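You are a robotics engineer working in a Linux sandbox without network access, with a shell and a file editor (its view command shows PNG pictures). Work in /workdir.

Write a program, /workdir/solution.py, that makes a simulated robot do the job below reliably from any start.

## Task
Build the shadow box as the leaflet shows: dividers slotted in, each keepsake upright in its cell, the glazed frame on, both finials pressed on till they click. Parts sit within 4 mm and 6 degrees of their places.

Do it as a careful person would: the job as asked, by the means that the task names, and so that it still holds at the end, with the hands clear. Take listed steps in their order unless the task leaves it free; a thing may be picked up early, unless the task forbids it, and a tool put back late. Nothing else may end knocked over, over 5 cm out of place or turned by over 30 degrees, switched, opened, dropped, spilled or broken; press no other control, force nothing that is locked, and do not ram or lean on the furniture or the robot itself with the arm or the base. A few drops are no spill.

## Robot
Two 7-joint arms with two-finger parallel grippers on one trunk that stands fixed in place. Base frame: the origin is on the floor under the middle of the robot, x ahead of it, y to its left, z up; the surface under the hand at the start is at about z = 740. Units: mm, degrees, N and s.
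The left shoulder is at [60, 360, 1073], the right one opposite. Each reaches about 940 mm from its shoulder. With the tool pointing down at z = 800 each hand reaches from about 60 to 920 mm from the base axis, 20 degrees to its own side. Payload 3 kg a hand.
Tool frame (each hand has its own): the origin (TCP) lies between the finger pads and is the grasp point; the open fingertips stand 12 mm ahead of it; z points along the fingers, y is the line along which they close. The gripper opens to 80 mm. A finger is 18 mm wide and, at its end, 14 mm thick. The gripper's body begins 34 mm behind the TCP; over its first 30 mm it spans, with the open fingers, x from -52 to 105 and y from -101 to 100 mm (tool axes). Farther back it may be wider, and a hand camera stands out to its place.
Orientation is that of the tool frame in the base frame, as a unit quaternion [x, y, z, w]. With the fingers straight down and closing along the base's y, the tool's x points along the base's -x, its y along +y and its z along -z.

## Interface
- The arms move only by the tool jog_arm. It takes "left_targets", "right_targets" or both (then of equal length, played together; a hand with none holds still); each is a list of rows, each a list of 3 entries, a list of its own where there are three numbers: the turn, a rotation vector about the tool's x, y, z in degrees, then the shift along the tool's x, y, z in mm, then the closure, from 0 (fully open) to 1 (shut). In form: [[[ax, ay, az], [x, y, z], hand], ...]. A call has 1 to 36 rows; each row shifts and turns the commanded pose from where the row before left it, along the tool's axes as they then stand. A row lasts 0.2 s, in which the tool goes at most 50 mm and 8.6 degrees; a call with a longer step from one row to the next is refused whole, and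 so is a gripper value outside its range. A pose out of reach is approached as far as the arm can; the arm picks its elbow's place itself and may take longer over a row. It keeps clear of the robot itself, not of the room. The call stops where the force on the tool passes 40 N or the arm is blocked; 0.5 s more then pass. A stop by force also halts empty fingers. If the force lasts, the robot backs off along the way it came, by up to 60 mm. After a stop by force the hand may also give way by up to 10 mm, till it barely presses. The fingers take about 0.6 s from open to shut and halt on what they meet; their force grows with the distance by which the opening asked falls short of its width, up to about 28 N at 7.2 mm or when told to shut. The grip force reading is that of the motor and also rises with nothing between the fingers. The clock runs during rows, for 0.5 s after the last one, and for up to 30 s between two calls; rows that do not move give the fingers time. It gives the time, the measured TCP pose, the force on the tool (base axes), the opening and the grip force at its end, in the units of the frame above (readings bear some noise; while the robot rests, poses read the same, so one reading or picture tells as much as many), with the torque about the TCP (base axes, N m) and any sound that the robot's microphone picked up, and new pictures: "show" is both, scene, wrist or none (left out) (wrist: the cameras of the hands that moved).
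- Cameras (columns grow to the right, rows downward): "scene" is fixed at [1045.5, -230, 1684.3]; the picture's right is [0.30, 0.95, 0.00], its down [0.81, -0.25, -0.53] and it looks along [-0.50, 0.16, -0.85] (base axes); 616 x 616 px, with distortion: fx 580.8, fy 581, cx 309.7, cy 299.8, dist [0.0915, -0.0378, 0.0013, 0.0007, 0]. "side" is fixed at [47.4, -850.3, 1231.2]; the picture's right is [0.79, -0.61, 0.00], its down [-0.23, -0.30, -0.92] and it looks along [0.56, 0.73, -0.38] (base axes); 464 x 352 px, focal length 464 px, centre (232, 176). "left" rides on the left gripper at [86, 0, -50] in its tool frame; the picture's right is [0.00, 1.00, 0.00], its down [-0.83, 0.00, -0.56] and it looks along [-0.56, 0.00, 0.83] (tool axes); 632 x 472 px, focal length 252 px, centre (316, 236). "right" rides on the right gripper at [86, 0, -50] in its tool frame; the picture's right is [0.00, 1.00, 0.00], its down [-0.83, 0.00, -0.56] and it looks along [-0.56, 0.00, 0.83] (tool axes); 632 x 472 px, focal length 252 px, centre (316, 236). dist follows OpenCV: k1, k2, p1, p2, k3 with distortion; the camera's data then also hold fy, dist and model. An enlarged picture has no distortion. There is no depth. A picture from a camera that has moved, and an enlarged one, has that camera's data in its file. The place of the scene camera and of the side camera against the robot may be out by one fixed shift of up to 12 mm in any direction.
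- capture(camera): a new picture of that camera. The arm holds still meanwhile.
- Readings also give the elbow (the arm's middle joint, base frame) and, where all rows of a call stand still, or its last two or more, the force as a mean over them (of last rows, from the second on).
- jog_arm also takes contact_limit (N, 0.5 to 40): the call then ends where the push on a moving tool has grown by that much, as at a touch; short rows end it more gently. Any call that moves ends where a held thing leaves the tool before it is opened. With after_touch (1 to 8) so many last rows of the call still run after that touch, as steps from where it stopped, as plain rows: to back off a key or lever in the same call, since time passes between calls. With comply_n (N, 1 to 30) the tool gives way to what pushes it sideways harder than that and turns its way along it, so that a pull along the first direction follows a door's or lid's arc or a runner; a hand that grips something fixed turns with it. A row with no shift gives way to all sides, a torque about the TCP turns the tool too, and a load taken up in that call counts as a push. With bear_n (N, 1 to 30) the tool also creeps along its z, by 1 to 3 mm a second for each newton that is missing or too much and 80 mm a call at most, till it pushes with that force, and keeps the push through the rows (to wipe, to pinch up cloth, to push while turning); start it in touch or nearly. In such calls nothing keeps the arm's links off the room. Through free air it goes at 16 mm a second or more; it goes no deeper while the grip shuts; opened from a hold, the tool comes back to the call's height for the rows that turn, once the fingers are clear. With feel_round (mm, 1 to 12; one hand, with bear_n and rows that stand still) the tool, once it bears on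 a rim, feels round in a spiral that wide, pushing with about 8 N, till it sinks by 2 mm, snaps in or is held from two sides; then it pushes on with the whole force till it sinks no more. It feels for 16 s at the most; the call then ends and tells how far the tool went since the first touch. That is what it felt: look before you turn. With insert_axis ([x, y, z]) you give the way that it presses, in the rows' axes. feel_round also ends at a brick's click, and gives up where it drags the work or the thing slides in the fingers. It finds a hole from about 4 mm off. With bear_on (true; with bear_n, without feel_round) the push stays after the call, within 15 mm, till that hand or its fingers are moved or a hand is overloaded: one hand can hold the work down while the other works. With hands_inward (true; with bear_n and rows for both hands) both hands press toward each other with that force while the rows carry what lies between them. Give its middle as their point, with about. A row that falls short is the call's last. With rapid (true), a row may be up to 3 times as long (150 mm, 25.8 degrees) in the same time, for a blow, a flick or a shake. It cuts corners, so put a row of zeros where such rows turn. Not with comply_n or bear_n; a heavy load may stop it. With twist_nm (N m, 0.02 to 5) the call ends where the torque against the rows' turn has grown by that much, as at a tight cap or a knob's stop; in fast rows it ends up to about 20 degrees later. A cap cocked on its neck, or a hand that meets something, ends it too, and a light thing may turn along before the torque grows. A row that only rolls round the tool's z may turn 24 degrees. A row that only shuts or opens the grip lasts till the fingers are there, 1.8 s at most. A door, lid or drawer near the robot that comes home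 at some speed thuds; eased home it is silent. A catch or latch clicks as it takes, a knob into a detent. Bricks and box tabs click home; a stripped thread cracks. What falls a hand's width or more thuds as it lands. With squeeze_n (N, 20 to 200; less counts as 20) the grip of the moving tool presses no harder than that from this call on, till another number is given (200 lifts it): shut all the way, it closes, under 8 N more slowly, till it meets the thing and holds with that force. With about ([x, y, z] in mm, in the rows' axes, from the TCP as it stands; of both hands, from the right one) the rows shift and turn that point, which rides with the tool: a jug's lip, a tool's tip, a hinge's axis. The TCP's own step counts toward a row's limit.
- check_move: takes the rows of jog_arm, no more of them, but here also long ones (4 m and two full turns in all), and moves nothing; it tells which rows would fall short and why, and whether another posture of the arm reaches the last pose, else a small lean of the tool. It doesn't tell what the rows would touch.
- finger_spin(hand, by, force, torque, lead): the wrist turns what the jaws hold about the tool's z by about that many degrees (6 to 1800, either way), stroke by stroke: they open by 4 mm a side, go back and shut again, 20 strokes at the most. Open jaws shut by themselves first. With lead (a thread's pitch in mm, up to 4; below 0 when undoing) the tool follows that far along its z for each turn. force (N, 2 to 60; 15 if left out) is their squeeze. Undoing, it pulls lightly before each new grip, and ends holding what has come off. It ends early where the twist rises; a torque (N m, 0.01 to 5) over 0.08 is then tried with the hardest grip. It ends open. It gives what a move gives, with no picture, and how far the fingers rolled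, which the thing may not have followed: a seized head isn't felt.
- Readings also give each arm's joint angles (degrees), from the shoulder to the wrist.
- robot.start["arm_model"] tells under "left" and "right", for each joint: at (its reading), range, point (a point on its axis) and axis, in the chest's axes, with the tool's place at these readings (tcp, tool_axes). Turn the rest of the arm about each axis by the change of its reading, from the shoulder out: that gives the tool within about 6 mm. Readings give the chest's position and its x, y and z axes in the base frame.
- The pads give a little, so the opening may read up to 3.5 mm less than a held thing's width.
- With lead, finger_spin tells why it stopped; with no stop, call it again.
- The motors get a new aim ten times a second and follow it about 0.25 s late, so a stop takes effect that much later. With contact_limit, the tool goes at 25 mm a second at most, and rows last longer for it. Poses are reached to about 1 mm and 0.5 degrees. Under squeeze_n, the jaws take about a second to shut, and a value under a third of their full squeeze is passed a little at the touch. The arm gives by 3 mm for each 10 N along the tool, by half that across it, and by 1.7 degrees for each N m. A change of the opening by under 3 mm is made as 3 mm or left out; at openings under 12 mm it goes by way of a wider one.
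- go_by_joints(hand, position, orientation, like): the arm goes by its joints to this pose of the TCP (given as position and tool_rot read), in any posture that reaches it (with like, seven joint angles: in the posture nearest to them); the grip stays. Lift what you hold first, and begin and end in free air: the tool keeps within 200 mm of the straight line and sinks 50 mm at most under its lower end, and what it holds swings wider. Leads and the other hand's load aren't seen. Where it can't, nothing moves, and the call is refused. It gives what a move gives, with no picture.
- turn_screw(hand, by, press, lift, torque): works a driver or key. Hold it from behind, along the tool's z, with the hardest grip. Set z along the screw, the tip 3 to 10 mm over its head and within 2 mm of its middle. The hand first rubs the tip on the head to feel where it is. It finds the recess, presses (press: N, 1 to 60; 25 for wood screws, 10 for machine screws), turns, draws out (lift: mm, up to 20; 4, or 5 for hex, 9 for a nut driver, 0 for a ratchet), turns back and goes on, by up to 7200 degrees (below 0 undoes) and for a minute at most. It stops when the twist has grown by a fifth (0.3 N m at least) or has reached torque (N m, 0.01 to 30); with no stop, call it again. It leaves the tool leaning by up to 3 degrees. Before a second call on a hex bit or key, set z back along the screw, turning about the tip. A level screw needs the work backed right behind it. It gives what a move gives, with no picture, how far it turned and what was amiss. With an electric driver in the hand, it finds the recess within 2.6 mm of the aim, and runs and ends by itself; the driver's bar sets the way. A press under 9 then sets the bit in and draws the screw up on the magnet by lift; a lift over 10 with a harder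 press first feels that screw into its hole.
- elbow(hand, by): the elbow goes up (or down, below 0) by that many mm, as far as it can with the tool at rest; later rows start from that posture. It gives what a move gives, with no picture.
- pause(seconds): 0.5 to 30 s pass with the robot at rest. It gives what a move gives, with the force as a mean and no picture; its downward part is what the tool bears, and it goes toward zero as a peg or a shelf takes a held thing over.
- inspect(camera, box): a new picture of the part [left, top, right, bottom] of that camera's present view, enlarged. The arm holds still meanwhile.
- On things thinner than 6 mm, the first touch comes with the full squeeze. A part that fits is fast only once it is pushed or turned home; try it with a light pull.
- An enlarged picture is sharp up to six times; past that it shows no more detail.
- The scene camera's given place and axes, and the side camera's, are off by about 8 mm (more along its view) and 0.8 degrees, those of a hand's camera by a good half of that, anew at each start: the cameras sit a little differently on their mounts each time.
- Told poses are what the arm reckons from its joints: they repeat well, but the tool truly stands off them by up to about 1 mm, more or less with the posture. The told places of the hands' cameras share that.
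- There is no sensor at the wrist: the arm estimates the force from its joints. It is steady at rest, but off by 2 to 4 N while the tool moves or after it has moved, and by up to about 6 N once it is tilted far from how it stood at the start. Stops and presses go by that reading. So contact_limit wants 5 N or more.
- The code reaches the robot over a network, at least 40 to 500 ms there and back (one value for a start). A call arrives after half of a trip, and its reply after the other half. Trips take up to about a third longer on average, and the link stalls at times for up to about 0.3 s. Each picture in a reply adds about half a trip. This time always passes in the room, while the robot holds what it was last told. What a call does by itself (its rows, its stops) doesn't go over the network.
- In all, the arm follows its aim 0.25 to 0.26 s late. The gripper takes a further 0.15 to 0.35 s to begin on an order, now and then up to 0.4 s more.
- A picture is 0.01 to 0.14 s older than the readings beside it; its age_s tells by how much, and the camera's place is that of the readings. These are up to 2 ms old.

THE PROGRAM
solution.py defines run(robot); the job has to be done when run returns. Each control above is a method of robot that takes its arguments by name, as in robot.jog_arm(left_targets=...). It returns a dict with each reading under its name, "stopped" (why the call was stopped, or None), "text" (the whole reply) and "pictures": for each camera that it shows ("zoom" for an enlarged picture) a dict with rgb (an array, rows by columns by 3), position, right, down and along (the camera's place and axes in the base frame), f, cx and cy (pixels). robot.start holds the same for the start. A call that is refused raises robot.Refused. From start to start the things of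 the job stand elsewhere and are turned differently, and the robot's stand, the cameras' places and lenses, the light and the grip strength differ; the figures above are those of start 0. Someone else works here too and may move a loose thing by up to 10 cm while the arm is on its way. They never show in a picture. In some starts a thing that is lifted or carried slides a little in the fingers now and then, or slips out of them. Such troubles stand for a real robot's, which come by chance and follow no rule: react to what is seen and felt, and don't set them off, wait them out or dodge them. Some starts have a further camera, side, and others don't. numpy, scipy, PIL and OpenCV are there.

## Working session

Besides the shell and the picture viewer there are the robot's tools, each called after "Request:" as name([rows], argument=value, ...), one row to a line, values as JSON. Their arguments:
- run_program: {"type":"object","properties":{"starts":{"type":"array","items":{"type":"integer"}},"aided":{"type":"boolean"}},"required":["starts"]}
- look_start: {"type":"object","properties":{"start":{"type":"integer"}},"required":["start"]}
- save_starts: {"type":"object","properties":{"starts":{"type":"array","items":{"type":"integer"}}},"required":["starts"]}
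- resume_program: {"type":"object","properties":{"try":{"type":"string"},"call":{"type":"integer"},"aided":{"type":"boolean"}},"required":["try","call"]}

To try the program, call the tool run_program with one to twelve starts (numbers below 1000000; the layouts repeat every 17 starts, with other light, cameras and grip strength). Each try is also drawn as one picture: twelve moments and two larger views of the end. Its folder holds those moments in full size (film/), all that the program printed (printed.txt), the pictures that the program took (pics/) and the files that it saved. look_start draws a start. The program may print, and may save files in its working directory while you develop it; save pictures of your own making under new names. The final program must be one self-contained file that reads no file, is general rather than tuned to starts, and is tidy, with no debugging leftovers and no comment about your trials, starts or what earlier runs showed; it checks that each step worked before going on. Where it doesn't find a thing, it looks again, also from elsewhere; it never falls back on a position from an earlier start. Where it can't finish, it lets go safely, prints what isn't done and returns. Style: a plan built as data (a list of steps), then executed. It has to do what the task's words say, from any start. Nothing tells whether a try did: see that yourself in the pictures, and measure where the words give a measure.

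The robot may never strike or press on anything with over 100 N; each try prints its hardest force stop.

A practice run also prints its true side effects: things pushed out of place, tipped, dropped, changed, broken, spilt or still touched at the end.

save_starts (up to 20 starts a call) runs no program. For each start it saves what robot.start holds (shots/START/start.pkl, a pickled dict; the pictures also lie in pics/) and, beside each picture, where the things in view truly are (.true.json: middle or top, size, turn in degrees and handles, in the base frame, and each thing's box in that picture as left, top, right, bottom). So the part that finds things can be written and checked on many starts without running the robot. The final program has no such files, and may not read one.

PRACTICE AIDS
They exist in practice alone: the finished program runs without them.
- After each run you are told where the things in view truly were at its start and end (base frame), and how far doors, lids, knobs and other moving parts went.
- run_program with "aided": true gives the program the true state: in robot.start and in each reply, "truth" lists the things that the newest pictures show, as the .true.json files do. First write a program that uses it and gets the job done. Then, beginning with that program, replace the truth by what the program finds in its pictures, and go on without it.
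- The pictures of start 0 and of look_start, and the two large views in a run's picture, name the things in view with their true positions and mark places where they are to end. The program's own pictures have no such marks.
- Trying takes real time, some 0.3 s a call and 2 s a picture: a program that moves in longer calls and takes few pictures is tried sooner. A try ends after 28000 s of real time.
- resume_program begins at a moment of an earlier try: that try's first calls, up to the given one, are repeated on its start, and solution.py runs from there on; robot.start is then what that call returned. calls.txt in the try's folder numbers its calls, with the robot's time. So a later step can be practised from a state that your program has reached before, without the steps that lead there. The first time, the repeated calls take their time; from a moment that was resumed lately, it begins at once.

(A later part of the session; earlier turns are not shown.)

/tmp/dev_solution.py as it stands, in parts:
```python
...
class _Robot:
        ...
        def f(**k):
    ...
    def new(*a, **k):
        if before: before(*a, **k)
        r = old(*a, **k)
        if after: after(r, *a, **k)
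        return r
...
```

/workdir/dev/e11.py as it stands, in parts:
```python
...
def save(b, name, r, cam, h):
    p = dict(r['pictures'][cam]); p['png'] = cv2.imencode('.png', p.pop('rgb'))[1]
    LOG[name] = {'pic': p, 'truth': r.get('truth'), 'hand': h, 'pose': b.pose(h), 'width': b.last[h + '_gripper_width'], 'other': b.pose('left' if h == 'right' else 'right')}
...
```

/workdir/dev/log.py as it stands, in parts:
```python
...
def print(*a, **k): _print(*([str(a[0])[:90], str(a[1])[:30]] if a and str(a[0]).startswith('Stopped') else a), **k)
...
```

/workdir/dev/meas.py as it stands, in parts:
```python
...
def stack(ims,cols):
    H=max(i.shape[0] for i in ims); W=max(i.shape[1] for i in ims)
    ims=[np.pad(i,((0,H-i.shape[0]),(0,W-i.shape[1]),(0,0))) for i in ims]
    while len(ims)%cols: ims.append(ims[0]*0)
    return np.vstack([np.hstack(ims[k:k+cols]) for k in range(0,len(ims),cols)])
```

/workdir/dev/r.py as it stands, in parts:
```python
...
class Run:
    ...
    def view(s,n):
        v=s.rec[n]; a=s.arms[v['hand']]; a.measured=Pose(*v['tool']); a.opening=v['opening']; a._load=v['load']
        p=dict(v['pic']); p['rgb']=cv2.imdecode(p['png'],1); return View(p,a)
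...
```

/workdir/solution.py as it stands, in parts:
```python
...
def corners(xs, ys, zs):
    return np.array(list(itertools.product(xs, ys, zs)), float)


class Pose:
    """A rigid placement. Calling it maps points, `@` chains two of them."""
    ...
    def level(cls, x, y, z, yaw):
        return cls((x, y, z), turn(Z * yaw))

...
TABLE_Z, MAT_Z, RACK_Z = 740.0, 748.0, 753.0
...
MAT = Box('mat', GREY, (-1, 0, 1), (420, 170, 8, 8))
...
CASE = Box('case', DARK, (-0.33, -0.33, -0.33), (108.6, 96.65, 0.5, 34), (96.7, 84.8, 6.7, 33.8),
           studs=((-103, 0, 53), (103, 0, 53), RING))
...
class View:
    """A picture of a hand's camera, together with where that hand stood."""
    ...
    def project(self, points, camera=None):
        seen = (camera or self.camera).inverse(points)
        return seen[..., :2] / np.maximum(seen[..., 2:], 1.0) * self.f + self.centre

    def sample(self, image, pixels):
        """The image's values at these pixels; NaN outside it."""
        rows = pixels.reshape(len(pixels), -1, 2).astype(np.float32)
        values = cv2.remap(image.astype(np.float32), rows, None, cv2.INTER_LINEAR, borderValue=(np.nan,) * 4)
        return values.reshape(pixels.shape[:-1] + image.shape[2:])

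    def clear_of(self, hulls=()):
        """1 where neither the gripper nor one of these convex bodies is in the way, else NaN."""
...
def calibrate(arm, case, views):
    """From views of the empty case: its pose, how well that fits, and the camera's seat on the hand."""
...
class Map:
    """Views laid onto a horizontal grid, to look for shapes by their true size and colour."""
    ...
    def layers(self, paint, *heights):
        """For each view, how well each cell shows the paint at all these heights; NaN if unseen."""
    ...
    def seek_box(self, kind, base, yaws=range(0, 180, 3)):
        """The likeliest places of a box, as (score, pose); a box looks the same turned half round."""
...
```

View /tmp/z233.png

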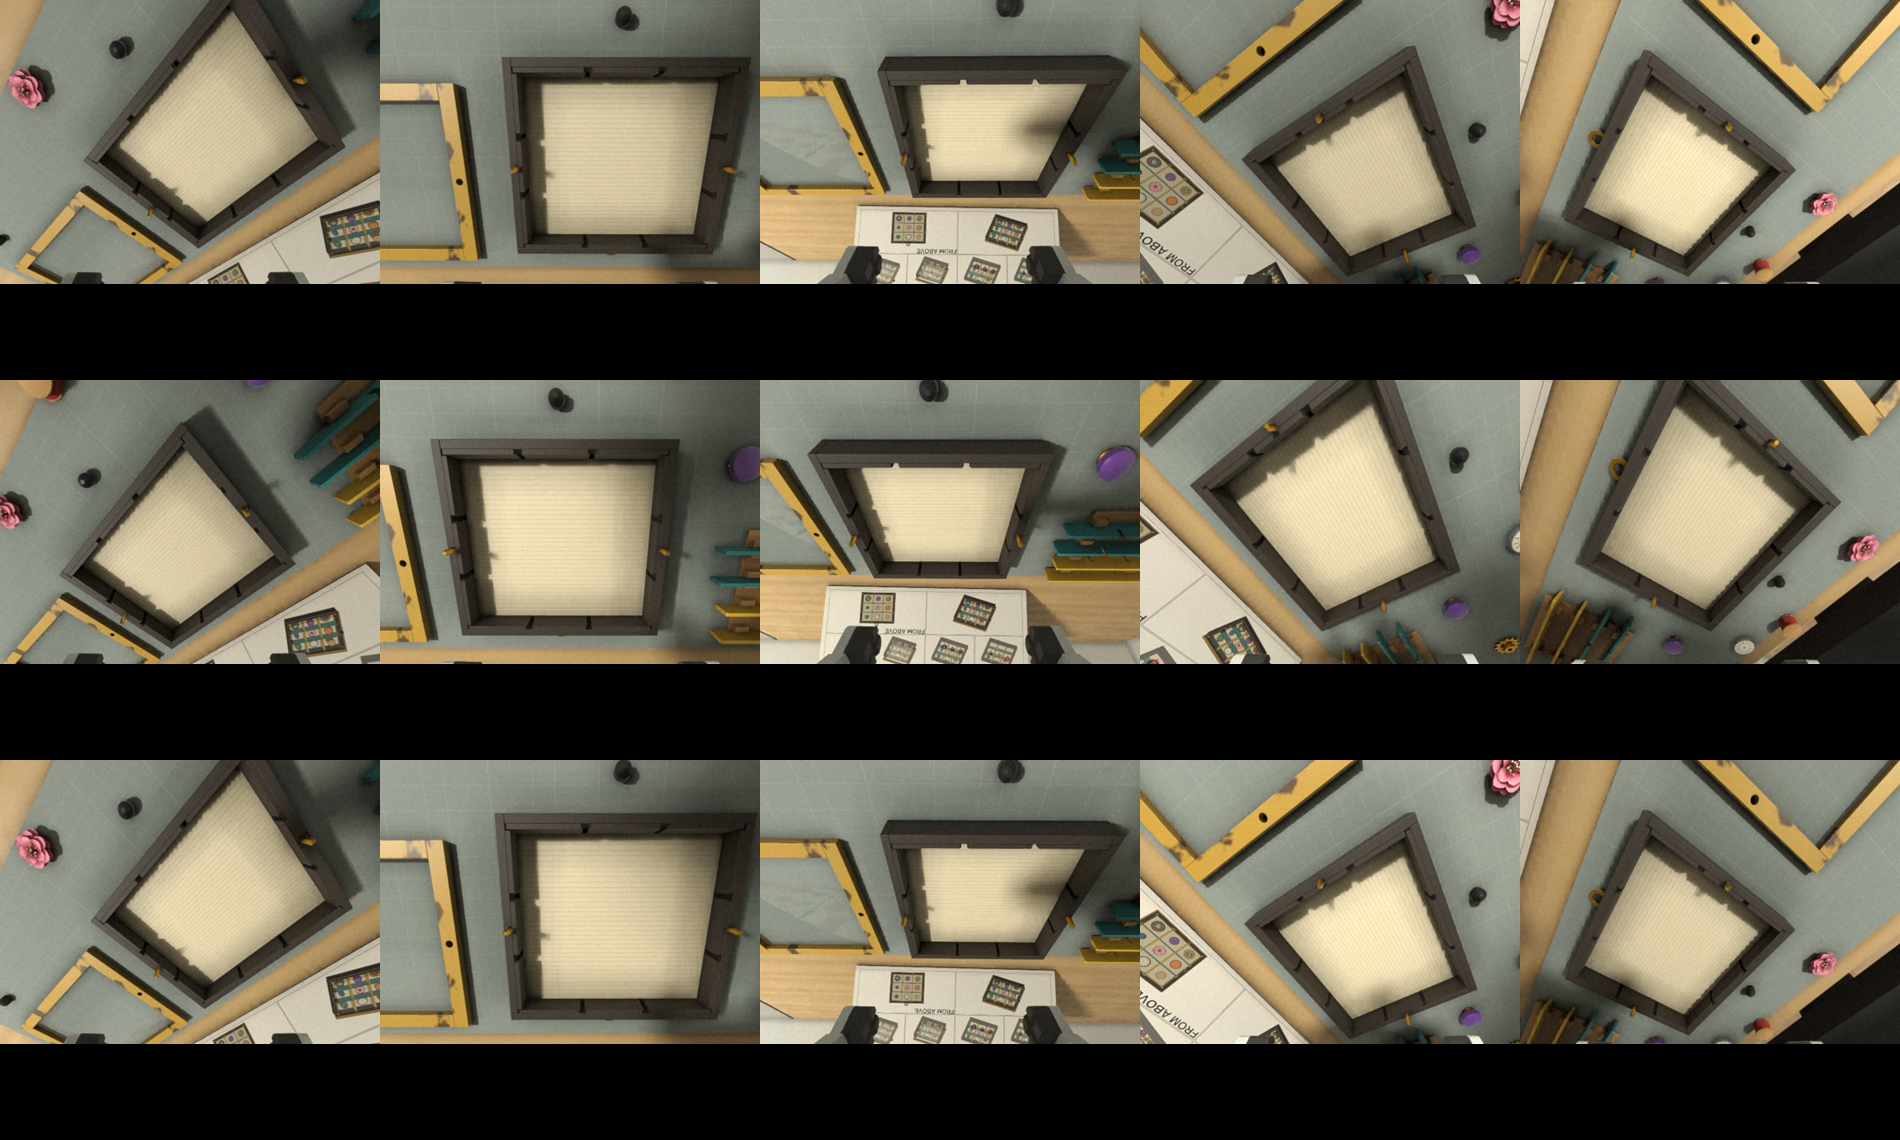

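```bash
cd /workdir; cat src/p5*; sed -n 1,140p src/p2*; cat runs/070_start233/pics/018_zoom.json; ls dev
```

```text
# ---------------------------------------------------------------- searching the table


class Map:
    """Views laid onto a horizontal grid, to look for shapes by their true size and colour."""

    def __init__(self, views, low, high, step, hulls=()):
        self.step, self.views = step, views
        axes = [np.arange(a, b, step) for a, b in zip(low[:2], high[:2])]
        self.xy = np.stack(np.meshgrid(*axes, indexing='ij'), -1)
        self.colours = [view.colours(130) * view.clear_of(hulls)[..., None] for view in views]

    def at(self, heights):
        return np.dstack([self.xy, np.broadcast_to(heights, self.xy.shape[:2])])

    def layers(self, paint, *heights):
        """For each view, how well each cell shows the paint at all these heights; NaN if unseen."""
        layers = []
        for view, colours in zip(self.views, self.colours):
            match, layer = paint.match(colours), 1.0
            for z in heights:
                points = self.at(z)
                steep = np.linalg.norm(points - view.camera.p, axis=2) < 1.9 * (view.camera.p[2] - z)
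                layer = layer * np.where(steep, view.sample(match, view.project(points)), np.nan)
            layers.append(layer)
        return np.array(layers, np.float32)

    def stencil(self, radius, yaw=0.0):
        """The coordinates, in axes turned by yaw, of the cells round a point."""
        span = np.arange(-math.ceil(radius / self.step), math.ceil(radius / self.step) + 1) * self.step
        return np.stack(np.meshgrid(span, span, indexing='ij'), -1) @ turn(Z * yaw)[:2, :2]

    @staticmethod
    def means(layers, *shapes):
        """For each shape, the layers' mean under it at each cell."""
        count = np.isfinite(layers).sum(0)
        both = np.dstack([np.nansum(layers, 0) / np.maximum(count, 1), count > 0]).astype(np.float32)
        for shape in shapes:
            sums = cv2.filter2D(both, -1, shape / np.float32(shape.sum()), borderType=cv2.BORDER_CONSTANT)
            yield sums[..., 0] / np.maximum(sums[..., 1], 0.8)

    def peaks(self, score, count):
        for _ in range(count):
            cell = np.unravel_index(score.argmax(), score.shape)
            yield cell
            score = np.where(np.linalg.norm(self.xy - self.xy[cell], axis=2) < 25, -1, score)

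    def seek_round(self, kind, ground):
        """The likeliest places of a round thing, as (score, pose), given the ground's height at each cell."""
        scores = []
        for paint, radius, height in kind.marks:
            cells = self.stencil(radius + 16)
            distance = np.linalg.norm(cells, axis=2)
            ring = (distance > radius + 5) & (distance < radius + 16)
            sectors = (ring & (cells @ way[:2] > 0.87 * distance) for way in CIRCLE[::3])
            on, *beside = self.means(self.layers(paint, ground + height), distance <= radius, *sectors)
            scores.append(on - np.sort(beside, 0)[-3:].mean(0))
        score = (scores[0] + np.mean(scores, 0)) / 2
        return [(score[cell], Pose((*self.xy[cell], ground[cell]))) for cell in self.peaks(score, 10)]

    def seek_box(self, kind, base, yaws=range(0, 180, 3)):
        """The likeliest places of a box, as (score, pose); a box looks the same turned half round."""
        heights = (10, 24) if isinstance(kind, Divider) else (kind.height,)
        layers = self.layers(kind.paint, *(base + height for height in heights))
        band = kind.half[0] - kind.inside[0] if kind.inside else np.inf
        scores = []
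        for yaw in yaws:
            along, across = np.moveaxis(kind.half - np.abs(self.stencil(np.hypot(*kind.half) + 20, yaw)), 2, 0)
            depth = np.minimum(along, across)
            flanks = [(np.abs(along + 10) < 5) & (across >= 0), (np.abs(across + 10) < 5) & (along >= 0),
                      np.abs(depth - band - 22) < 8]
            on, *beside = self.means(layers, (depth >= 0) & (depth <= band), *(f for f in flanks if f.any()))
            scores.append(on - np.max(beside, 0))
        score, best = np.max(scores, 0), np.argmax(scores, 0)
        return [(score[cell], Pose.level(*self.xy[cell], base, yaws[best[cell]])) for cell in self.peaks(score, 3)]

    def seek_fallen(self, kind):
        """The likeliest places of a divider or frame that may lie on the mat, the rack or the case."""
        heights = [MAT_Z + below for below in (0, RACK.height, CASE.height)]
        if isinstance(kind, Divider):
            found = self.seek_box(kind, RACK_Z) + [(score, pose @ Pose((0, 13.5, 2), turn(X * 90)))
                                                   for z in heights for score, pose in self.seek_box(kind.flat, z)]
        else:
            found = [candidate for z in heights for candidate in self.seek_box(kind, z)]
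        return sorted(found, key=lambda candidate: -candidate[0])
# ---------------------------------------------------------------- the things

TABLE_Z, MAT_Z, RACK_Z = 740.0, 748.0, 753.0
FLOOR, GLASS = 6.0, 2.6     # over the undersides of the case and of the frame
FINGERTIP = 12.0    # ahead of the TCP


@dataclass(frozen=True)
class Paint:
    """A colour: hue, chroma and log2 brightness against the surroundings, each with its spread."""

    hue: tuple
    chroma: tuple
    light: tuple

    def misfit(self, colours):
        along, across, light = np.moveaxis(colours @ turn(Z * self.hue[0]), -1, 0)
        return (((along - self.chroma[0]) / self.chroma[1]) ** 2 + (across / self.width) ** 2
                + ((light - self.light[0]) / self.light[1]) ** 2)

    @property
    def width(self):
        return 0.02 + max(self.chroma) * math.radians(self.hue[1])

    def match(self, colours):
        return ramp(self.misfit(colours), 12, 4)

    def density(self, colours):
        return (1 + self.misfit(colours) / 10) ** -6.5 / (15 * self.width * self.chroma[1] * self.light[1])


GREEN = Paint((134, 6), (0.43, 0.11), (-0.4, 0.5))
LEAF = Paint((86, 5), (0.37, 0.07), (0.0, 0.5))
BLUE = Paint((223, 5), (0.52, 0.12), (0.1, 0.5))
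PURPLE = Paint((272, 4), (0.46, 0.1), (0.15, 0.45))
PINK = Paint((347, 7), (0.44, 0.11), (0.4, 0.5))
ORANGE = Paint((22, 2), (0.72, 0.07), (0.6, 0.45))
RED = Paint((2, 3), (0.63, 0.07), (-0.2, 0.6))
TAN = Paint((28, 2), (0.45, 0.07), (0.3, 0.5))
BROWN = Paint((25, 4), (0.35, 0.09), (-0.4, 0.4))
GOLD = Paint((38, 3), (0.70, 0.09), (0.0, 0.7))
EGG = Paint((198, 5), (0.21, 0.04), (0.7, 0.45))
WHITE = Paint((10, 25), (0.055, 0.05), (0.8, 0.25))
CREAM = Paint((27, 8), (0.14, 0.04), (0.3, 0.45))
SILVER = Paint((25, 15), (0.05, 0.08), (-0.4, 0.4))
BLACK = Paint((10, 15), (0.05, 0.06), (-1.8, 0.45))
BLACKER_THAN_SHADE = Paint((10, 15), (0.06, 0.07), (-2.0, 0.3))
TEAL = Paint((181, 5), (0.44, 0.09), (-0.1, 0.6))
YELLOW = Paint((39, 2), (0.72, 0.06), (0.1, 0.6))
GILT = Paint((38, 2), (0.61, 0.06), (0.2, 0.6))
GREY = Paint((30, 45), (-0.04, 0.09), (0.0, 0.7))
DARK = Paint((0, 45), (0.04, 0.1), (-1.8, 0.45))


@dataclass(frozen=True)
class Grip:
    """A way to hold a thing: the tool's pose in the thing's axes, and the opening that it reads."""

    pose: Pose
    width: float
    cost: float = 0
    improvised: bool = False    # it suits the thing only as that lies now, and its width is a guess


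def strung(corner_points):
    """Points close together along the lines from each of these to the next."""
    ends = np.array(corner_points, float)
    return np.vstack([ends[:1], *(np.linspace(a, b, math.ceil(np.linalg.norm(a - b) / 2) + 1)[1:]
                                  for a, b in zip(ends, ends[1:]))])


@dataclass(eq=False)
class Round:
    """A kind of thing turned about its upright axis; its origin is the middle of its foot."""

    name: str
    hold: tuple         # height of the fingertips, and the opening there, when held from above
    waist: tuple        # height and opening at the part by which it is held when it lies
    marks: list         # (paint, radius, height) of discs that tell it from afar
    layers: list        # (paint, outline as (radius, height) pairs) of convex layers, lowest first
    catches = ()

    def __post_init__(self):
        self.paints, outlines = zip(*self.layers)
        self.pieces = [(number, self.rings(outline)) for number, outline in enumerate(outlines, 1)]
        self.points, self.solids = np.vstack([self.rings(strung(outline)) for outline in outlines]), []
        self.height, self.foot = self.points[:, 2].max(), outlines[0][0][0]
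        self.middle = Z * self.height / 2
        self.radius = np.linalg.norm(self.points - self.middle, axis=1).max()
        self.turns = [Pose.level(0, 0, 0, yaw) for yaw in range(0, 360, 18)]
        sidesteps = (0, 3.5, -3.5) if self.foot < 9 else (0,)     # the fingers are wider than such a thing
        self.grips = sorted((self.grip(self.hold[0] + 3 + abs(lean) / 12, self.hold[1], lean, 3,
                                       abs(lean) / 3 + abs(aside) / 2, aside)
                             for lean in range(-40, 41, 8) for aside in sidesteps), key=lambda grip: grip.cost)
        self.turning_grips = [self.grip(*self.waist, side * lean, depth, 3 * (6 - depth))
                              for depth in (6, 3) for lean in range(30, 180, 8) for side in SIDES]
        hull = cv2.convexHull(np.vstack([*outlines, [(0, 0), (0, self.height)]]).astype(np.float32))[:, 0]
        sides = [end - start for start, end in zip(hull, np.roll(hull, -1, 0)) if start[0] + end[0] > 0]
        self.rests = [abs(heading(side)) for side in sides if np.linalg.norm(side) > 3.9]   # tilts at which it can lie
        # Upside down, it goes from one hand to another that faces it and closes crosswise.
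        crosswise = Grip(Pose.level(0, 0, 0, 90) @ self.grips[0].pose, self.hold[1])
        self.relays = [(self.grip(*self.waist, lean, 4), crosswise) for lean in (180, 162, -162)]
        self.offers = [turn(X * side * 90) @ turn(Z * yaw) for side in SIDES for yaw in (90, -90)]

    @staticmethod
    def rings(outline):
        return np.vstack([CIRCLE * radius + Z * height for radius, height in outline])

    @staticmethod
    def grip(height, width, lean, depth, cost=0, aside=0):
        R = pointing_down(0, lean)
        return Grip(Pose(X * aside + Z * height - R[:, 2] * (FINGERTIP - depth), R), width, cost)

    def lying(self, middle, axis):
        """The pose that puts its middle there and its upright axis along `axis`."""
        R = turn(Z * heading(axis)) @ turn(Y * angle_between(axis, Z))
        return Pose(middle - R @ self.middle, R)


@dataclass(eq=False)
class Box:
    """A kind of rectangular thing; its origin is the middle of its underside, x its long way."""

    name: str
    paint: Paint
    tint: tuple             # weights of red, green and blue by which it stands out
    outside: tuple          # half length, half width and the two heights of the edges that show
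    inside: tuple = None    # the same for its hollow
    studs: tuple = ()       # tops of what sticks out of it
    grips: tuple = ()
    catches = relays = offers = ()

    def __post_init__(self):
        self.half, self.height = np.array(self.outside[:2]), self.outside[3]
        self.middle = Z * self.height / 2
        self.turns = [Pose(), Pose.level(0, 0, 0, 180)]
        (x, y), heights = self.half, (0, self.height)
        self.hull = corners(x * SIDES, y * SIDES, heights)
        self.solids, self.paints, self.radius = [self.hull], [self.paint], np.hypot(x, y) + 1
        if self.inside:
{"position": [409.3, 38.8, 1010.9], "right": [0.7087, 0.7055, 0.0009], "down": [0.5856, -0.5892, 0.5568], "along": [0.3933, -0.394, -0.8306], "f": 367.0, "cx": 302.9, "cy": 343.7, "age_s": 0.104}base.py
cal.pkl
data.py
e1.py
e10.py
e11.py
e2.py
e3.py
e4.py
e5.py
e6.py
e7.py
e8.py
e9.py
elb.py
fitcase.py
h.py
hook199.py
hook_astray.py
hook_exp.py
hook_slide.py
hook_slip.py
kick.py
lg.sh
line.py
log.py
m_left.npy
m_right.npy
meas.py
mk.py
mont.py
ov.py
probe_finial.py
pv.py
r.py
slips.py
spy.py
sub.py
t1.py
t2.py
t3.py
t_audit.py
t_case.py
t_col.py
t_drop.py
t_f.py
t_fin.py
t_g.py
t_geo.py
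t_leaf.py
t_r.py
t_ref.py
t_s.py
t_shape.py
t_unwind.py
t_v.py
td.py
td2.py
tl.py
trial.py
wb.pkl
x1.py
x2.py
x3.py
```

```bash
cd /workdir; cat src/p6*; python - <<'E'
from PIL import Image
import glob
fs=[f for f in sorted(glob.glob('runs/070_start233/pics/*.png')) if 'zoom' not in f and not f.split('/')[-1].startswith('000')]
ims=[Image.open(f).convert('RGB') for f in fs]
W=474
sheet=Image.new('RGB',(W*4,354*3))
for k,i in enumerate(ims):
    i.thumbnail((W,W)); sheet.paste(i,((k%4)*W,(k//4)*354))
sheet.save('/tmp/w233.png')
E
```

```text
# ---------------------------------------------------------------- the arms

SHOULDER = np.array([60.0, 360.0, 0.0])     # the left one, from the chest
UPPER_ARM, FOREARM, STRETCHED = 326.6, 392.7, 719.0
FLANGE = 207.0      # behind the TCP
PLAIN_POSTURE = [0, 5, 0, 120, 0, 55, 0]
OPEN = 80.0
AMONG_THINGS = 860.0    # the height below which a hand or its load may meet something


class Setback(Exception):
    """A step went wrong in a way that another attempt may mend."""


@dataclass
class Load:
    """What a hand holds: the thing, its pose in the tool's axes, and the tool and opening when taken."""

    thing: object
    pose: Pose
    origin: Pose
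    opening: float


class Arm:
    """One arm: where it is aimed, what it reads, what it holds and how its camera sits."""

    def __init__(self, robot, name):
        self.robot, self.name = robot, name
        self.side = 1 if name == 'left' else -1
        self.shoulder = robot.start['chest position'] + SHOULDER * (1, self.side, 1)
        self.mount, self.white_balance = Pose(), np.ones(3, np.float32)
        self.load, self.clicks, self.stuck = None, 0, False
        self.read(robot.start)
        self.aim, self.width = self.measured, OPEN
        self.first_view = View(robot.start['pictures'][name], self)
        self.lens = self.measured.inverse @ self.first_view.told

    def read(self, reply):
        *axis, cosine = reply[f'{self.name}_tool_rot']
        angle = 2 * math.degrees(math.atan2(np.linalg.norm(axis), cosine))
        self.measured = Pose(reply[f'{self.name}_position'], turn(unit(axis) * angle))
        self.opening = reply[f'{self.name}_gripper_width']
        self.elbow, self.joints = np.array(reply[f'{self.name}_elbow']), reply[f'{self.name}_joint angles']
        self.clicks += any(sound in str(reply.get('heard')) for sound in ('snap', 'click'))
        return reply

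    def holds(self):
        return self.load is not None and self.opening > max(self.load.opening - 3, self.load.opening / 2)

    def load_hulls(self):
        """The convex parts of what it holds, in the base frame."""
        if not self.load:
            return []
        kind = self.load.thing.kind
        return [(self.measured @ self.load.pose)(part) for part in kind.solids or [kind.points]]

    def attitude(self, pose):
        """The swing of the fingers from straight down, and the hand's yaw within its wrist's range."""
        tip = swing(-Z, pose.R[:, 2])
        yaw = Pose(R=turn(-tip) @ pose.R @ pointing_down()).yaw
        return np.array([*tip, wrapped(yaw, -80 * self.side)])

    def wrist(self, pose):
        """The way from the shoulder to the wrist."""
        fingers = pose.R[:, 2]
        flange = pose.p - FLANGE * fingers - self.shoulder
        return flange - 88 * unit(flange - fingers * (flange @ fingers))

    def reaches(self, pose, margin=11):
        """Whether the pose lies within the arm's reach."""
        turned = abs(self.attitude(pose)[3] + 80 * self.side)
        return 228 < np.linalg.norm(self.wrist(pose)) < STRETCHED - margin and turned < 150

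    def bend(self, pose):
        """By how much the fingers point below the forearm's line while the elbow is up."""
        wrist = self.wrist(pose)
        span = np.linalg.norm(wrist)
        cosine = min(1, (FOREARM ** 2 + span ** 2 - UPPER_ARM ** 2) / (2 * FOREARM * span))
        below = turn(unit(np.cross(Z, wrist)) * (math.degrees(math.acos(cosine)) + 102)) @ wrist
        return 90 - angle_between(pose.R[:, 2], below)

    def raise_elbow(self):
        """Bring back an elbow that has swung sideways, unless that would flip the wrist over."""
        swung = abs(self.joints[2]) > 35 or (self.elbow - self.shoulder)[1] * self.side > 45
        if swung and self.bend(self.aim) > 10:
            self.read(self.robot.elbow(hand=self.name, by=250))

    @property
    def wound_up(self):
        """Whether a move has fallen short, or the shoulder or the wrist has turned half round."""
        return self.stuck or max(abs(self.joints[2]), abs(self.joints[4])) > 90

    def unwind(self):
        """Go by the joints from high over the table to a plain posture, if there is a way."""
        with contextlib.suppress(self.robot.Refused):
            self.read(self.robot.go_by_joints(hand=self.name, position=[600, 300 * self.side, 1000],
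                                              orientation=[0, 1, 0, 0], like=PLAIN_POSTURE))
        self.aim, self.stuck = self.measured, False

    def rows(self, way, pace, spin, sink=8.0):
        """Rows that lead from the present aim through these poses; down among the things, they sink slowly."""
        rows, last = [], self.aim
        for goal in way:
            start, first, change = last, self.attitude(last), self.attitude(goal) - self.attitude(last)
            descent = min(start.p[2], AMONG_THINGS) - goal.p[2]
            count = math.ceil(max(np.linalg.norm(goal.p - start.p) / pace, np.linalg.norm(change) / spin,
                                  descent / sink, 0.01))
            for share in np.arange(1, count + 1) / count:
                *tip, yaw = first + change * share
                pose = Pose(start.p + (goal.p - start.p) * share, turn(tip) @ pointing_down(yaw))
                step, last = last.inverse @ pose, pose
                rows.append([np.degrees(cv2.Rodrigues(step.R)[0].ravel()).tolist(), step.p.tolist(),
                             1 - float(self.width) / OPEN])
        return rows

    def can_follow(self, way):
        reply = self.robot.check_move(**{f'{self.name}_targets': self.rows(way, 400, 45, 400)})
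        return f'{self.name} hand would fall short' not in reply

    def move(self, *way, pace=45.0, spin=8.0, rest=0, **options):
        """Go through these poses and stay for `rest` rows; gives the reason if the move ended early."""
        rows = self.rows([*way, *way[-1:] * rest], pace, spin)
        for first in range(0, len(rows), 36):
            reply = self.read(self.robot.jog_arm(**{f'{self.name}_targets': rows[first:first + 36]}, **options))
            stop = reply['stopped']
            if 'out of reach' in reply['text']:
                stop, self.stuck = f'the {self.name} hand fell short', True
            if stop:
                break
        self.aim = self.measured if stop or 'bear_n' in options else way[-1]
        return stop

    def grip(self, width):
        self.width = width
        self.move(self.aim, rest=2)

    def look(self, points=None):
        """A view from the hand's camera, enlarged to these points if any are given."""
        if points is None:
            return View(self.robot.capture(camera=self.name)['pictures'][self.name], self)
        whole = self.first_view.size
        pixels = np.clip(self.first_view.project(points, self.measured @ self.lens @ self.mount), 0, whole)
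        size = whole * np.clip((np.ptp(pixels, axis=0) / whole).max(), 1 / 6, 1)
        low = np.clip((pixels.min(0) + pixels.max(0) - size) / 2, 0, whole - size)
        box = [int(edge) for edge in (*low, *(low + size))]
        return View(self.robot.inspect(camera=self.name, box=box)['pictures']['zoom'], self)
```

View /tmp/w233.png

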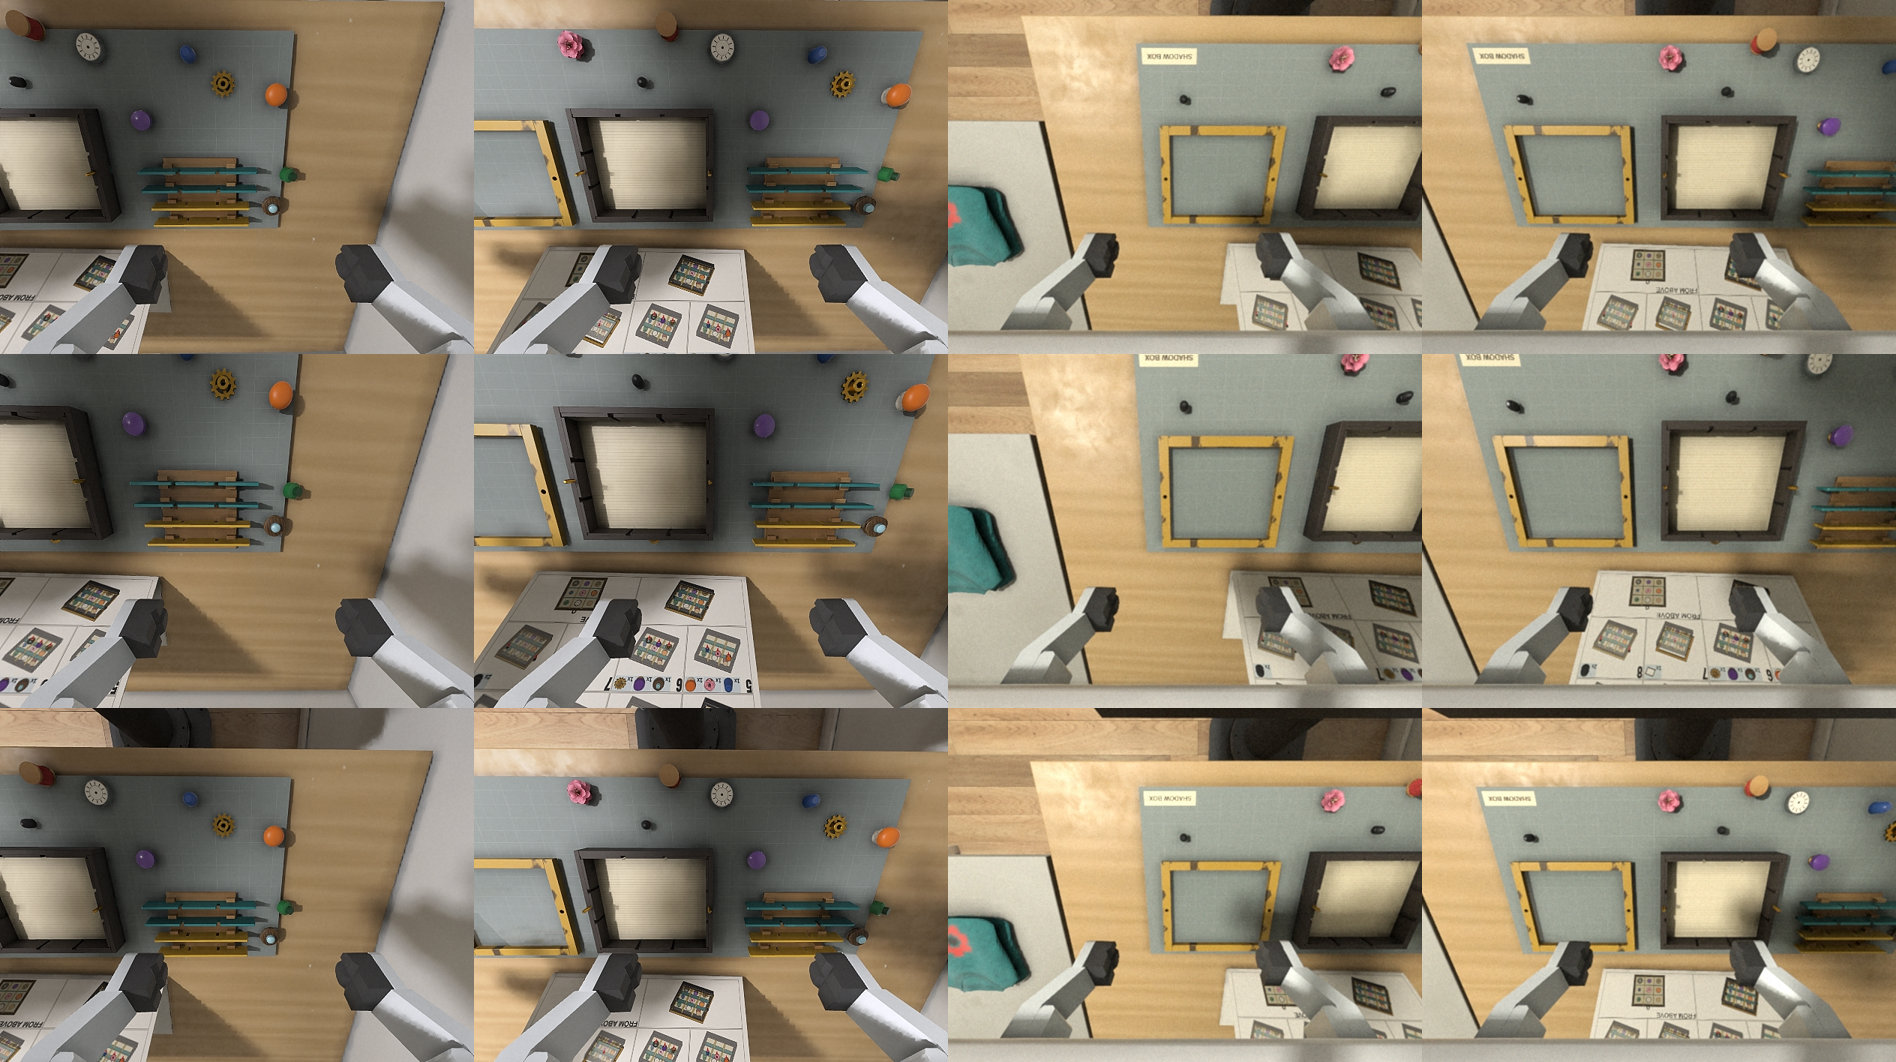

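```bash
cd /workdir; sed -n 140,256p src/p2*; cat > dev/t_233.py <<'E'
import sys, json, glob, types
sys.path.insert(0,'/workdir')
import numpy as np
from PIL import Image
import importlib.util
spec=importlib.util.spec_from_file_location('S', sys.argv[2] if len(sys.argv)>2 else '/workdir/solution.py'); S=importlib.util.module_from_spec(spec); sys.modules['S']=S; spec.loader.exec_module(S)
from S import *
Rl=np.stack([(0,1,0),(-0.83,0,-0.56),(-0.56,0,0.83)],1).astype(float); u,_,v=np.linalg.svd(Rl)
LENS=Pose((86,0,-50),u@v)
class A:
    def __init__(s,name): s.name=name; s.mount=Pose(); s.white_balance=np.ones(3,np.float32); s.opening=80; s.measured=Pose()
    def load_hulls(s): return []
def load(f,arm):
    d=json.load(open(f[:-4]+'.json')); d={k:(np.array(v) if isinstance(v,list) else v) for k,v in d.items()}
    d['rgb']=np.array(Image.open(f).convert('RGB'))
    w=View(d,arm); w.tool=w.told@LENS.inverse
    return w
def bearings(views,arms):
    score, mat = Map(views, (200, -650), (950, 650), 5).seek_box(MAT, TABLE_Z, range(84, 97, 3))[0]
    points = mat(corners(range(-400, 401, 8), range(-150, 151, 8), (MAT.height,)))
    for arm in arms:
        colours = np.vstack([view.sample(view.raw * view.clear_of()[..., None], view.project(points)) for view in views if view.arm is arm])
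        arm.white_balance = 1 / np.nanmedian(colours / (colours.mean(1, keepdims=True) + 1e-3), 0)
    extent = mat(corners((-570, 570), (-180, 210), (0,)))
    return score,mat,Map(views, extent.min(0), extent.max(0), 2, [])
if __name__=='__main__':
    fs=[f for f in sorted(glob.glob(f'runs/{sys.argv[1]}/pics/*.png')) if not f.split('/')[-1].startswith('000')]
    for r in range(3):
        g=fs[9*r:9*r+9]
        L,R=A('left'),A('right')
        views=[load(f,L if 'left' in f else R) for f in g[:4]]
        score,mat,chart=bearings(views,[L,R])
        print('mat',round(score,2),mat.p.round(),round(mat.yaw), L.white_balance,R.white_balance)
        c=chart.seek_box(CASE,MAT_Z)
        print([(round(float(s),2),p.p.round(),round(p.yaw)) for s,p in c])
        lay=chart.layers(CASE.paint,MAT_Z+CASE.height)
        Image.fromarray((np.nan_to_num(np.vstack(list(lay)),nan=0.3)*255).astype(np.uint8)).save(f'/tmp/lay{r}.png')
        own=[load(f,R) for f in g[4:]]
        for guess in [c[0][1]@Pose.level(0,0,0,y) for y in (0,90)]+[Pose.level(489.5,0,MAT_Z,-90)]:
            case,q,m=calibrate(R,guess,own)
            print('  ',guess.p.round(),round(guess.yaw),'->',case.p.round(1),round(case.yaw,1),round(q,2),m.p.round(1))
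E
python dev/t_233.py 070_start233
```

```text
        if self.inside:
            self.solids = [corners(side * np.array(xs), side * np.array(ys), heights) for side in SIDES
                           for xs, ys in (((-x, x), (self.inside[1], y)), ((self.inside[0], x), (-y, y)))]
        self.pieces = [(1, solid) for solid in self.solids]
        self.tumbles = [0 * Z, *(axis * side * 20 for axis in (X, Y) for side in SIDES)]
        rims = [strung(solid[[1, 3, 7, 5, 1]]) for solid in self.solids]
        self.points = np.vstack([*rims, *(CIRCLE * 3 + stud for stud in self.studs), self.hull])


class Divider(Box):
    """A strip on edge, with two notches that open to its top or its foot."""

    def __init__(self, name, paint, tint, half_length, notch, open_at, catches):
        super().__init__(name, paint, tint, (half_length, 2, 0, 27))
        self.catches = catches      # heights over its seat at which it enters slots
        self.flat = Box(name, paint, tint, (half_length, 13.5, 0, 4))
        self.crest = Box(name, paint, tint, (half_length, 2, 27, 27))
        self.tumbles = [X * roll for roll in range(0, 180, 36)]
        teeth = (notch + 2.5, half_length), (2.5 - notch, notch - 2.5), (-half_length, -notch - 2.5)
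        self.pieces = [(1, corners(xs, (-2, 2), (13.5, open_at))) for xs in teeth]
        self.pieces.append((1, corners(half_length * SIDES, (-2, 2), (13.5, 27 - open_at))))
        self.grips = sorted((self.by_faces(x, yaw, lean) for x in (0, 16, -16, 56, -56) for yaw in (0, 180)
                             for lean in (0, 10, -10, 20, -20)), key=lambda grip: grip.cost)
        # Lying flat, it is taken by its edges at one end, and the other hand takes the other end.
        self.relays = [(self.by_edges(x, side * (90 + askew), depth), self.by_faces(x - 130, 0, 0))
                       for x in (74, 60) for side in SIDES for askew in (0, 15, -15, 30, -30) for depth in (1, 3, 6)]
        self.offers = [turn(Z * yaw) @ turn(X * roll) for yaw in (90, -90) for roll in (45, -45)]

    @staticmethod
    def by_faces(x, yaw, lean):
        return Grip(Pose((x, 0, 25), pointing_down(yaw, lean)), 3.5, abs(x) / 6 + abs(lean) / 2)

    def by_edges(self, x, roll, depth):
        R = turn(X * roll) @ pointing_down(180)
        askew = math.radians(abs(abs(roll) - 90))
        beyond = depth + 13.5 * math.sin(askew)
        pose = Pose(self.middle + X * x + R[:, 2] * (beyond - FINGERTIP), R)
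        return Grip(pose, 27 * math.cos(askew) + 4 * math.sin(askew) - 1, 30 * askew + 6 / depth + (74 - x) / 7)


FRAME_GRIPS = [Grip(Pose((x, y, 16.8), pointing_down(yaw + flip)), 15.6, cost)
               for x, y, yaw, cost in ((0, 91, 0, 0), (103, 0, 90, 12)) for flip in (0, 180)]
RING = np.array([0, 105.5, 4])

MAT = Box('mat', GREY, (-1, 0, 1), (420, 170, 8, 8))
RACK = Box('rack', BROWN, (1, 0, -1), (65, 70, 0, 16))
CASE = Box('case', DARK, (-0.33, -0.33, -0.33), (108.6, 96.65, 0.5, 34), (96.7, 84.8, 6.7, 33.8),
           studs=((-103, 0, 53), (103, 0, 53), RING))
FRAME = Box('glazed frame', GILT, (0.5, 0.5, -1), (110.7, 98.7, 11.6, 11.6), (95, 83, 11.6, 11.6), grips=FRAME_GRIPS)
LONG_DIVIDER = Divider('long divider', TEAL, (-1, 0.5, 0.5), 100, 33, 27, catches=(28,))
SHORT_DIVIDER = Divider('short divider', YELLOW, (0.3, 0.7, -1), 88, 29, 0, catches=(28, 11.5))

BOTTLE = Round('ink bottle', (17.5, 13.5), (7, 26), [(GREEN, 12, 12)],
               [(GREEN, [(13.3, 0), (13.5, 13.5), (7, 17)]), (GREEN, [(7.3, 17), (7, 25)])])
WATCH = Round('watch face', (5, 34.8), (5, 34.8), [(WHITE, 16, 11)],
              [(SILVER, [(17.8, 0), (18, 9), (17, 11)]), (WHITE, [(16.3, 11)])])
REEL = Round('cotton reel', (18, 26.8), (12.5, 26.8), [(RED, 13, 4), (TAN, 13, 25)],
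             [(TAN, [(14, 0), (14, 3)]), (RED, [(12.7, 3), (12.7, 22)]), (TAN, [(14, 22), (14, 25)])])
THIMBLE = Round('thimble', (10, 17.8), (9, 19), [(BLUE, 10, 10)], [(BLUE, [(10.5, 0), (9, 16), (5, 22)])])
ROSE = Round('rose', (9, 32.2), (9, 32.2), [(PINK, 15, 12)],
             [(LEAF, [(13, 0), (13, 3)]), (PINK, [(8, 3), (17, 10), (16, 14), (10, 17.5)])])
TOADSTOOL = Round('toadstool', (11, 31.2), (14, 31.2), [(ORANGE, 15, 17)],
                  [(CREAM, [(13, 0), (11.5, 3)]), (CREAM, [(7, 3), (7, 11)]),
                   (ORANGE, [(7, 11), (15.5, 12), (16.5, 16), (13, 22.5), (6, 26)])])
NEST = Round('nest', (15, 14.6), (8, 36.6), [(EGG, 7, 19), (BROWN, 18, 10)],
             [(BROWN, [(15, 0), (19, 5), (18.5, 12.5)]), (EGG, [(8, 14), (8, 20), (4, 24)])])
KNOB = Round('china knob', (11, 28.5), (13.5, 28.5), [(PURPLE, 14, 15)],
             [(GOLD, [(11, 0), (11, 2), (6, 3)]), (GOLD, [(6, 3), (6, 9)]),
              (PURPLE, [(6, 9), (15, 10), (15, 17.5), (8, 22), (4, 23)])])
COG = Round('cog', (6, 14.8), (2, 35.6), [(GOLD, 16, 5)],
            [(GOLD, [(17.5, 0), (17.5, 4)]), (GOLD, [(7.5, 4), (7.5, 12)]), (GOLD, [(4, 12)])])
FINIAL = Round('finial', (3.5, 14), (5, 14), [(BLACKER_THAN_SHADE, 7, 7), (BLACK, 7, 7)],
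               [(BLACK, [(7.5, 0), (7.5, 8), (6, 13), (2, 17)])])


# ---------------------------------------------------------------- the plan


@dataclass(frozen=True)
class Step:
    """One step of the leaflet. The place is in the case's axes: x from peg to peg, y to the ring."""

    action: str
    kind: object
    x: float
    y: float
    z: float
    yaw: float = 0

    @property
    def place(self):
        return Pose.level(self.x, self.y, self.z, self.yaw)

    def __str__(self):
        return f"{self.action.replace('_', ' ')} the {self.kind.name} at ({self.x}, {self.y})"


PLAN = [
    Step('slot_in', LONG_DIVIDER, 0, 29, 6),
    Step('slot_in', LONG_DIVIDER, 0, -29, 6),
    Step('slot_in', SHORT_DIVIDER, 33, 0, 6, 90),
    Step('slot_in', SHORT_DIVIDER, -33, 0, 6, 90),
    Step('stand_in', BOTTLE, 66, 58, 6),
    Step('stand_in', WATCH, 0, 58, 6),
    Step('stand_in', REEL, -66, 58, 6),
    Step('stand_in', THIMBLE, 66, 0, 6),
    Step('stand_in', ROSE, 0, 0, 6),
    Step('stand_in', TOADSTOOL, -66, 0, 6),
    Step('stand_in', NEST, 66, -58, 6),
    Step('stand_in', KNOB, 0, -58, 6),
    Step('stand_in', COG, -66, -58, 6),
    Step('lay_on', FRAME, 0, 0, 34),
    Step('press_on', FINIAL, 103, 0, 46.5),
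    Step('press_on', FINIAL, -103, 0, 46.5),
]


mat 0.63 [450.   5. 740.] 90 [0.9998099  0.97812825 1.029738  ] [0.988371  0.9584127 1.0603621]
[(0.28, array([490., -41., 748.]), 93), (0.24, array([488.,  25., 748.]), 90), (0.23, array([490.,  -1., 748.]), 90)]
   [490. -41. 748.] 93 -> [495.7 -45.1 747.9] 89.8 0.24 [-2.2  4.9 -3.5]
   [490. -41. 748.] -177 -> [499.7 -75.4 747.8] 179.1 0.18 [ -4.9   9.5 -39.2]
   [490.   0. 748.] -90 -> [491.4   1.  747.9] -89.9 0.64 [-1.3  1.7 -7.3]
mat 0.69 [450.  10. 740.] 90 [0.99673766 0.9781741  1.0325667 ] [0.9861276  0.95866835 1.0635101 ]
[(0.24, array([488.,  22., 748.]), 93), (0.22, array([490., -38., 748.]), 93), (0.22, array([486.,  68., 748.]), 93)]
   [488.  22. 748.] 93 -> [495.4   7.9 748. ] 89.9 0.45 [-1.3  4.1 -3.4]
   [488.  22. 748.] -177 -> [489.   17.  747.9] -180.0 0.28 [ -3.1   3.5 -28.8]
   [490.   0. 748.] -90 -> [491.7   2.3 747.9] -90.0 0.59 [-1.2  2.  -6.5]
mat 0.62 [450.   5. 740.] 90 [1.0016493 0.9779482 1.0270488] [0.9892786 0.9580726 1.0582392]
[(0.31, array([486., -43., 748.]), 90), (0.27, array([486.,   1., 748.]), 90), (0.24, array([484.,  27., 748.]), 87)]
   [486. -43. 748.] 90 -> [496.  -45.1 747.9] 89.8 0.25 [-2.3  5.1 -3.1]
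   [486. -43. 748.] 180 -> [500.  -72.9 747.8] 179.7 0.18 [ -4.1   8.9 -33.9]
   [490.   0. 748.] -90 -> [491.6   1.  747.9] -90.0 0.67 [-1.3  1.9 -7.4]
```

```bash
cd /workdir; python - <<'E'
from PIL import Image
ims=[Image.open(f'/tmp/lay{r}.png') for r in range(3)]
s=Image.new('L',(sum(i.width for i in ims),ims[0].height))
x=0
for i in ims: s.paste(i,(x,0)); x+=i.width
s.save('/tmp/lay.png'); print(s.size)
E
```

```text
(1710, 780)
```

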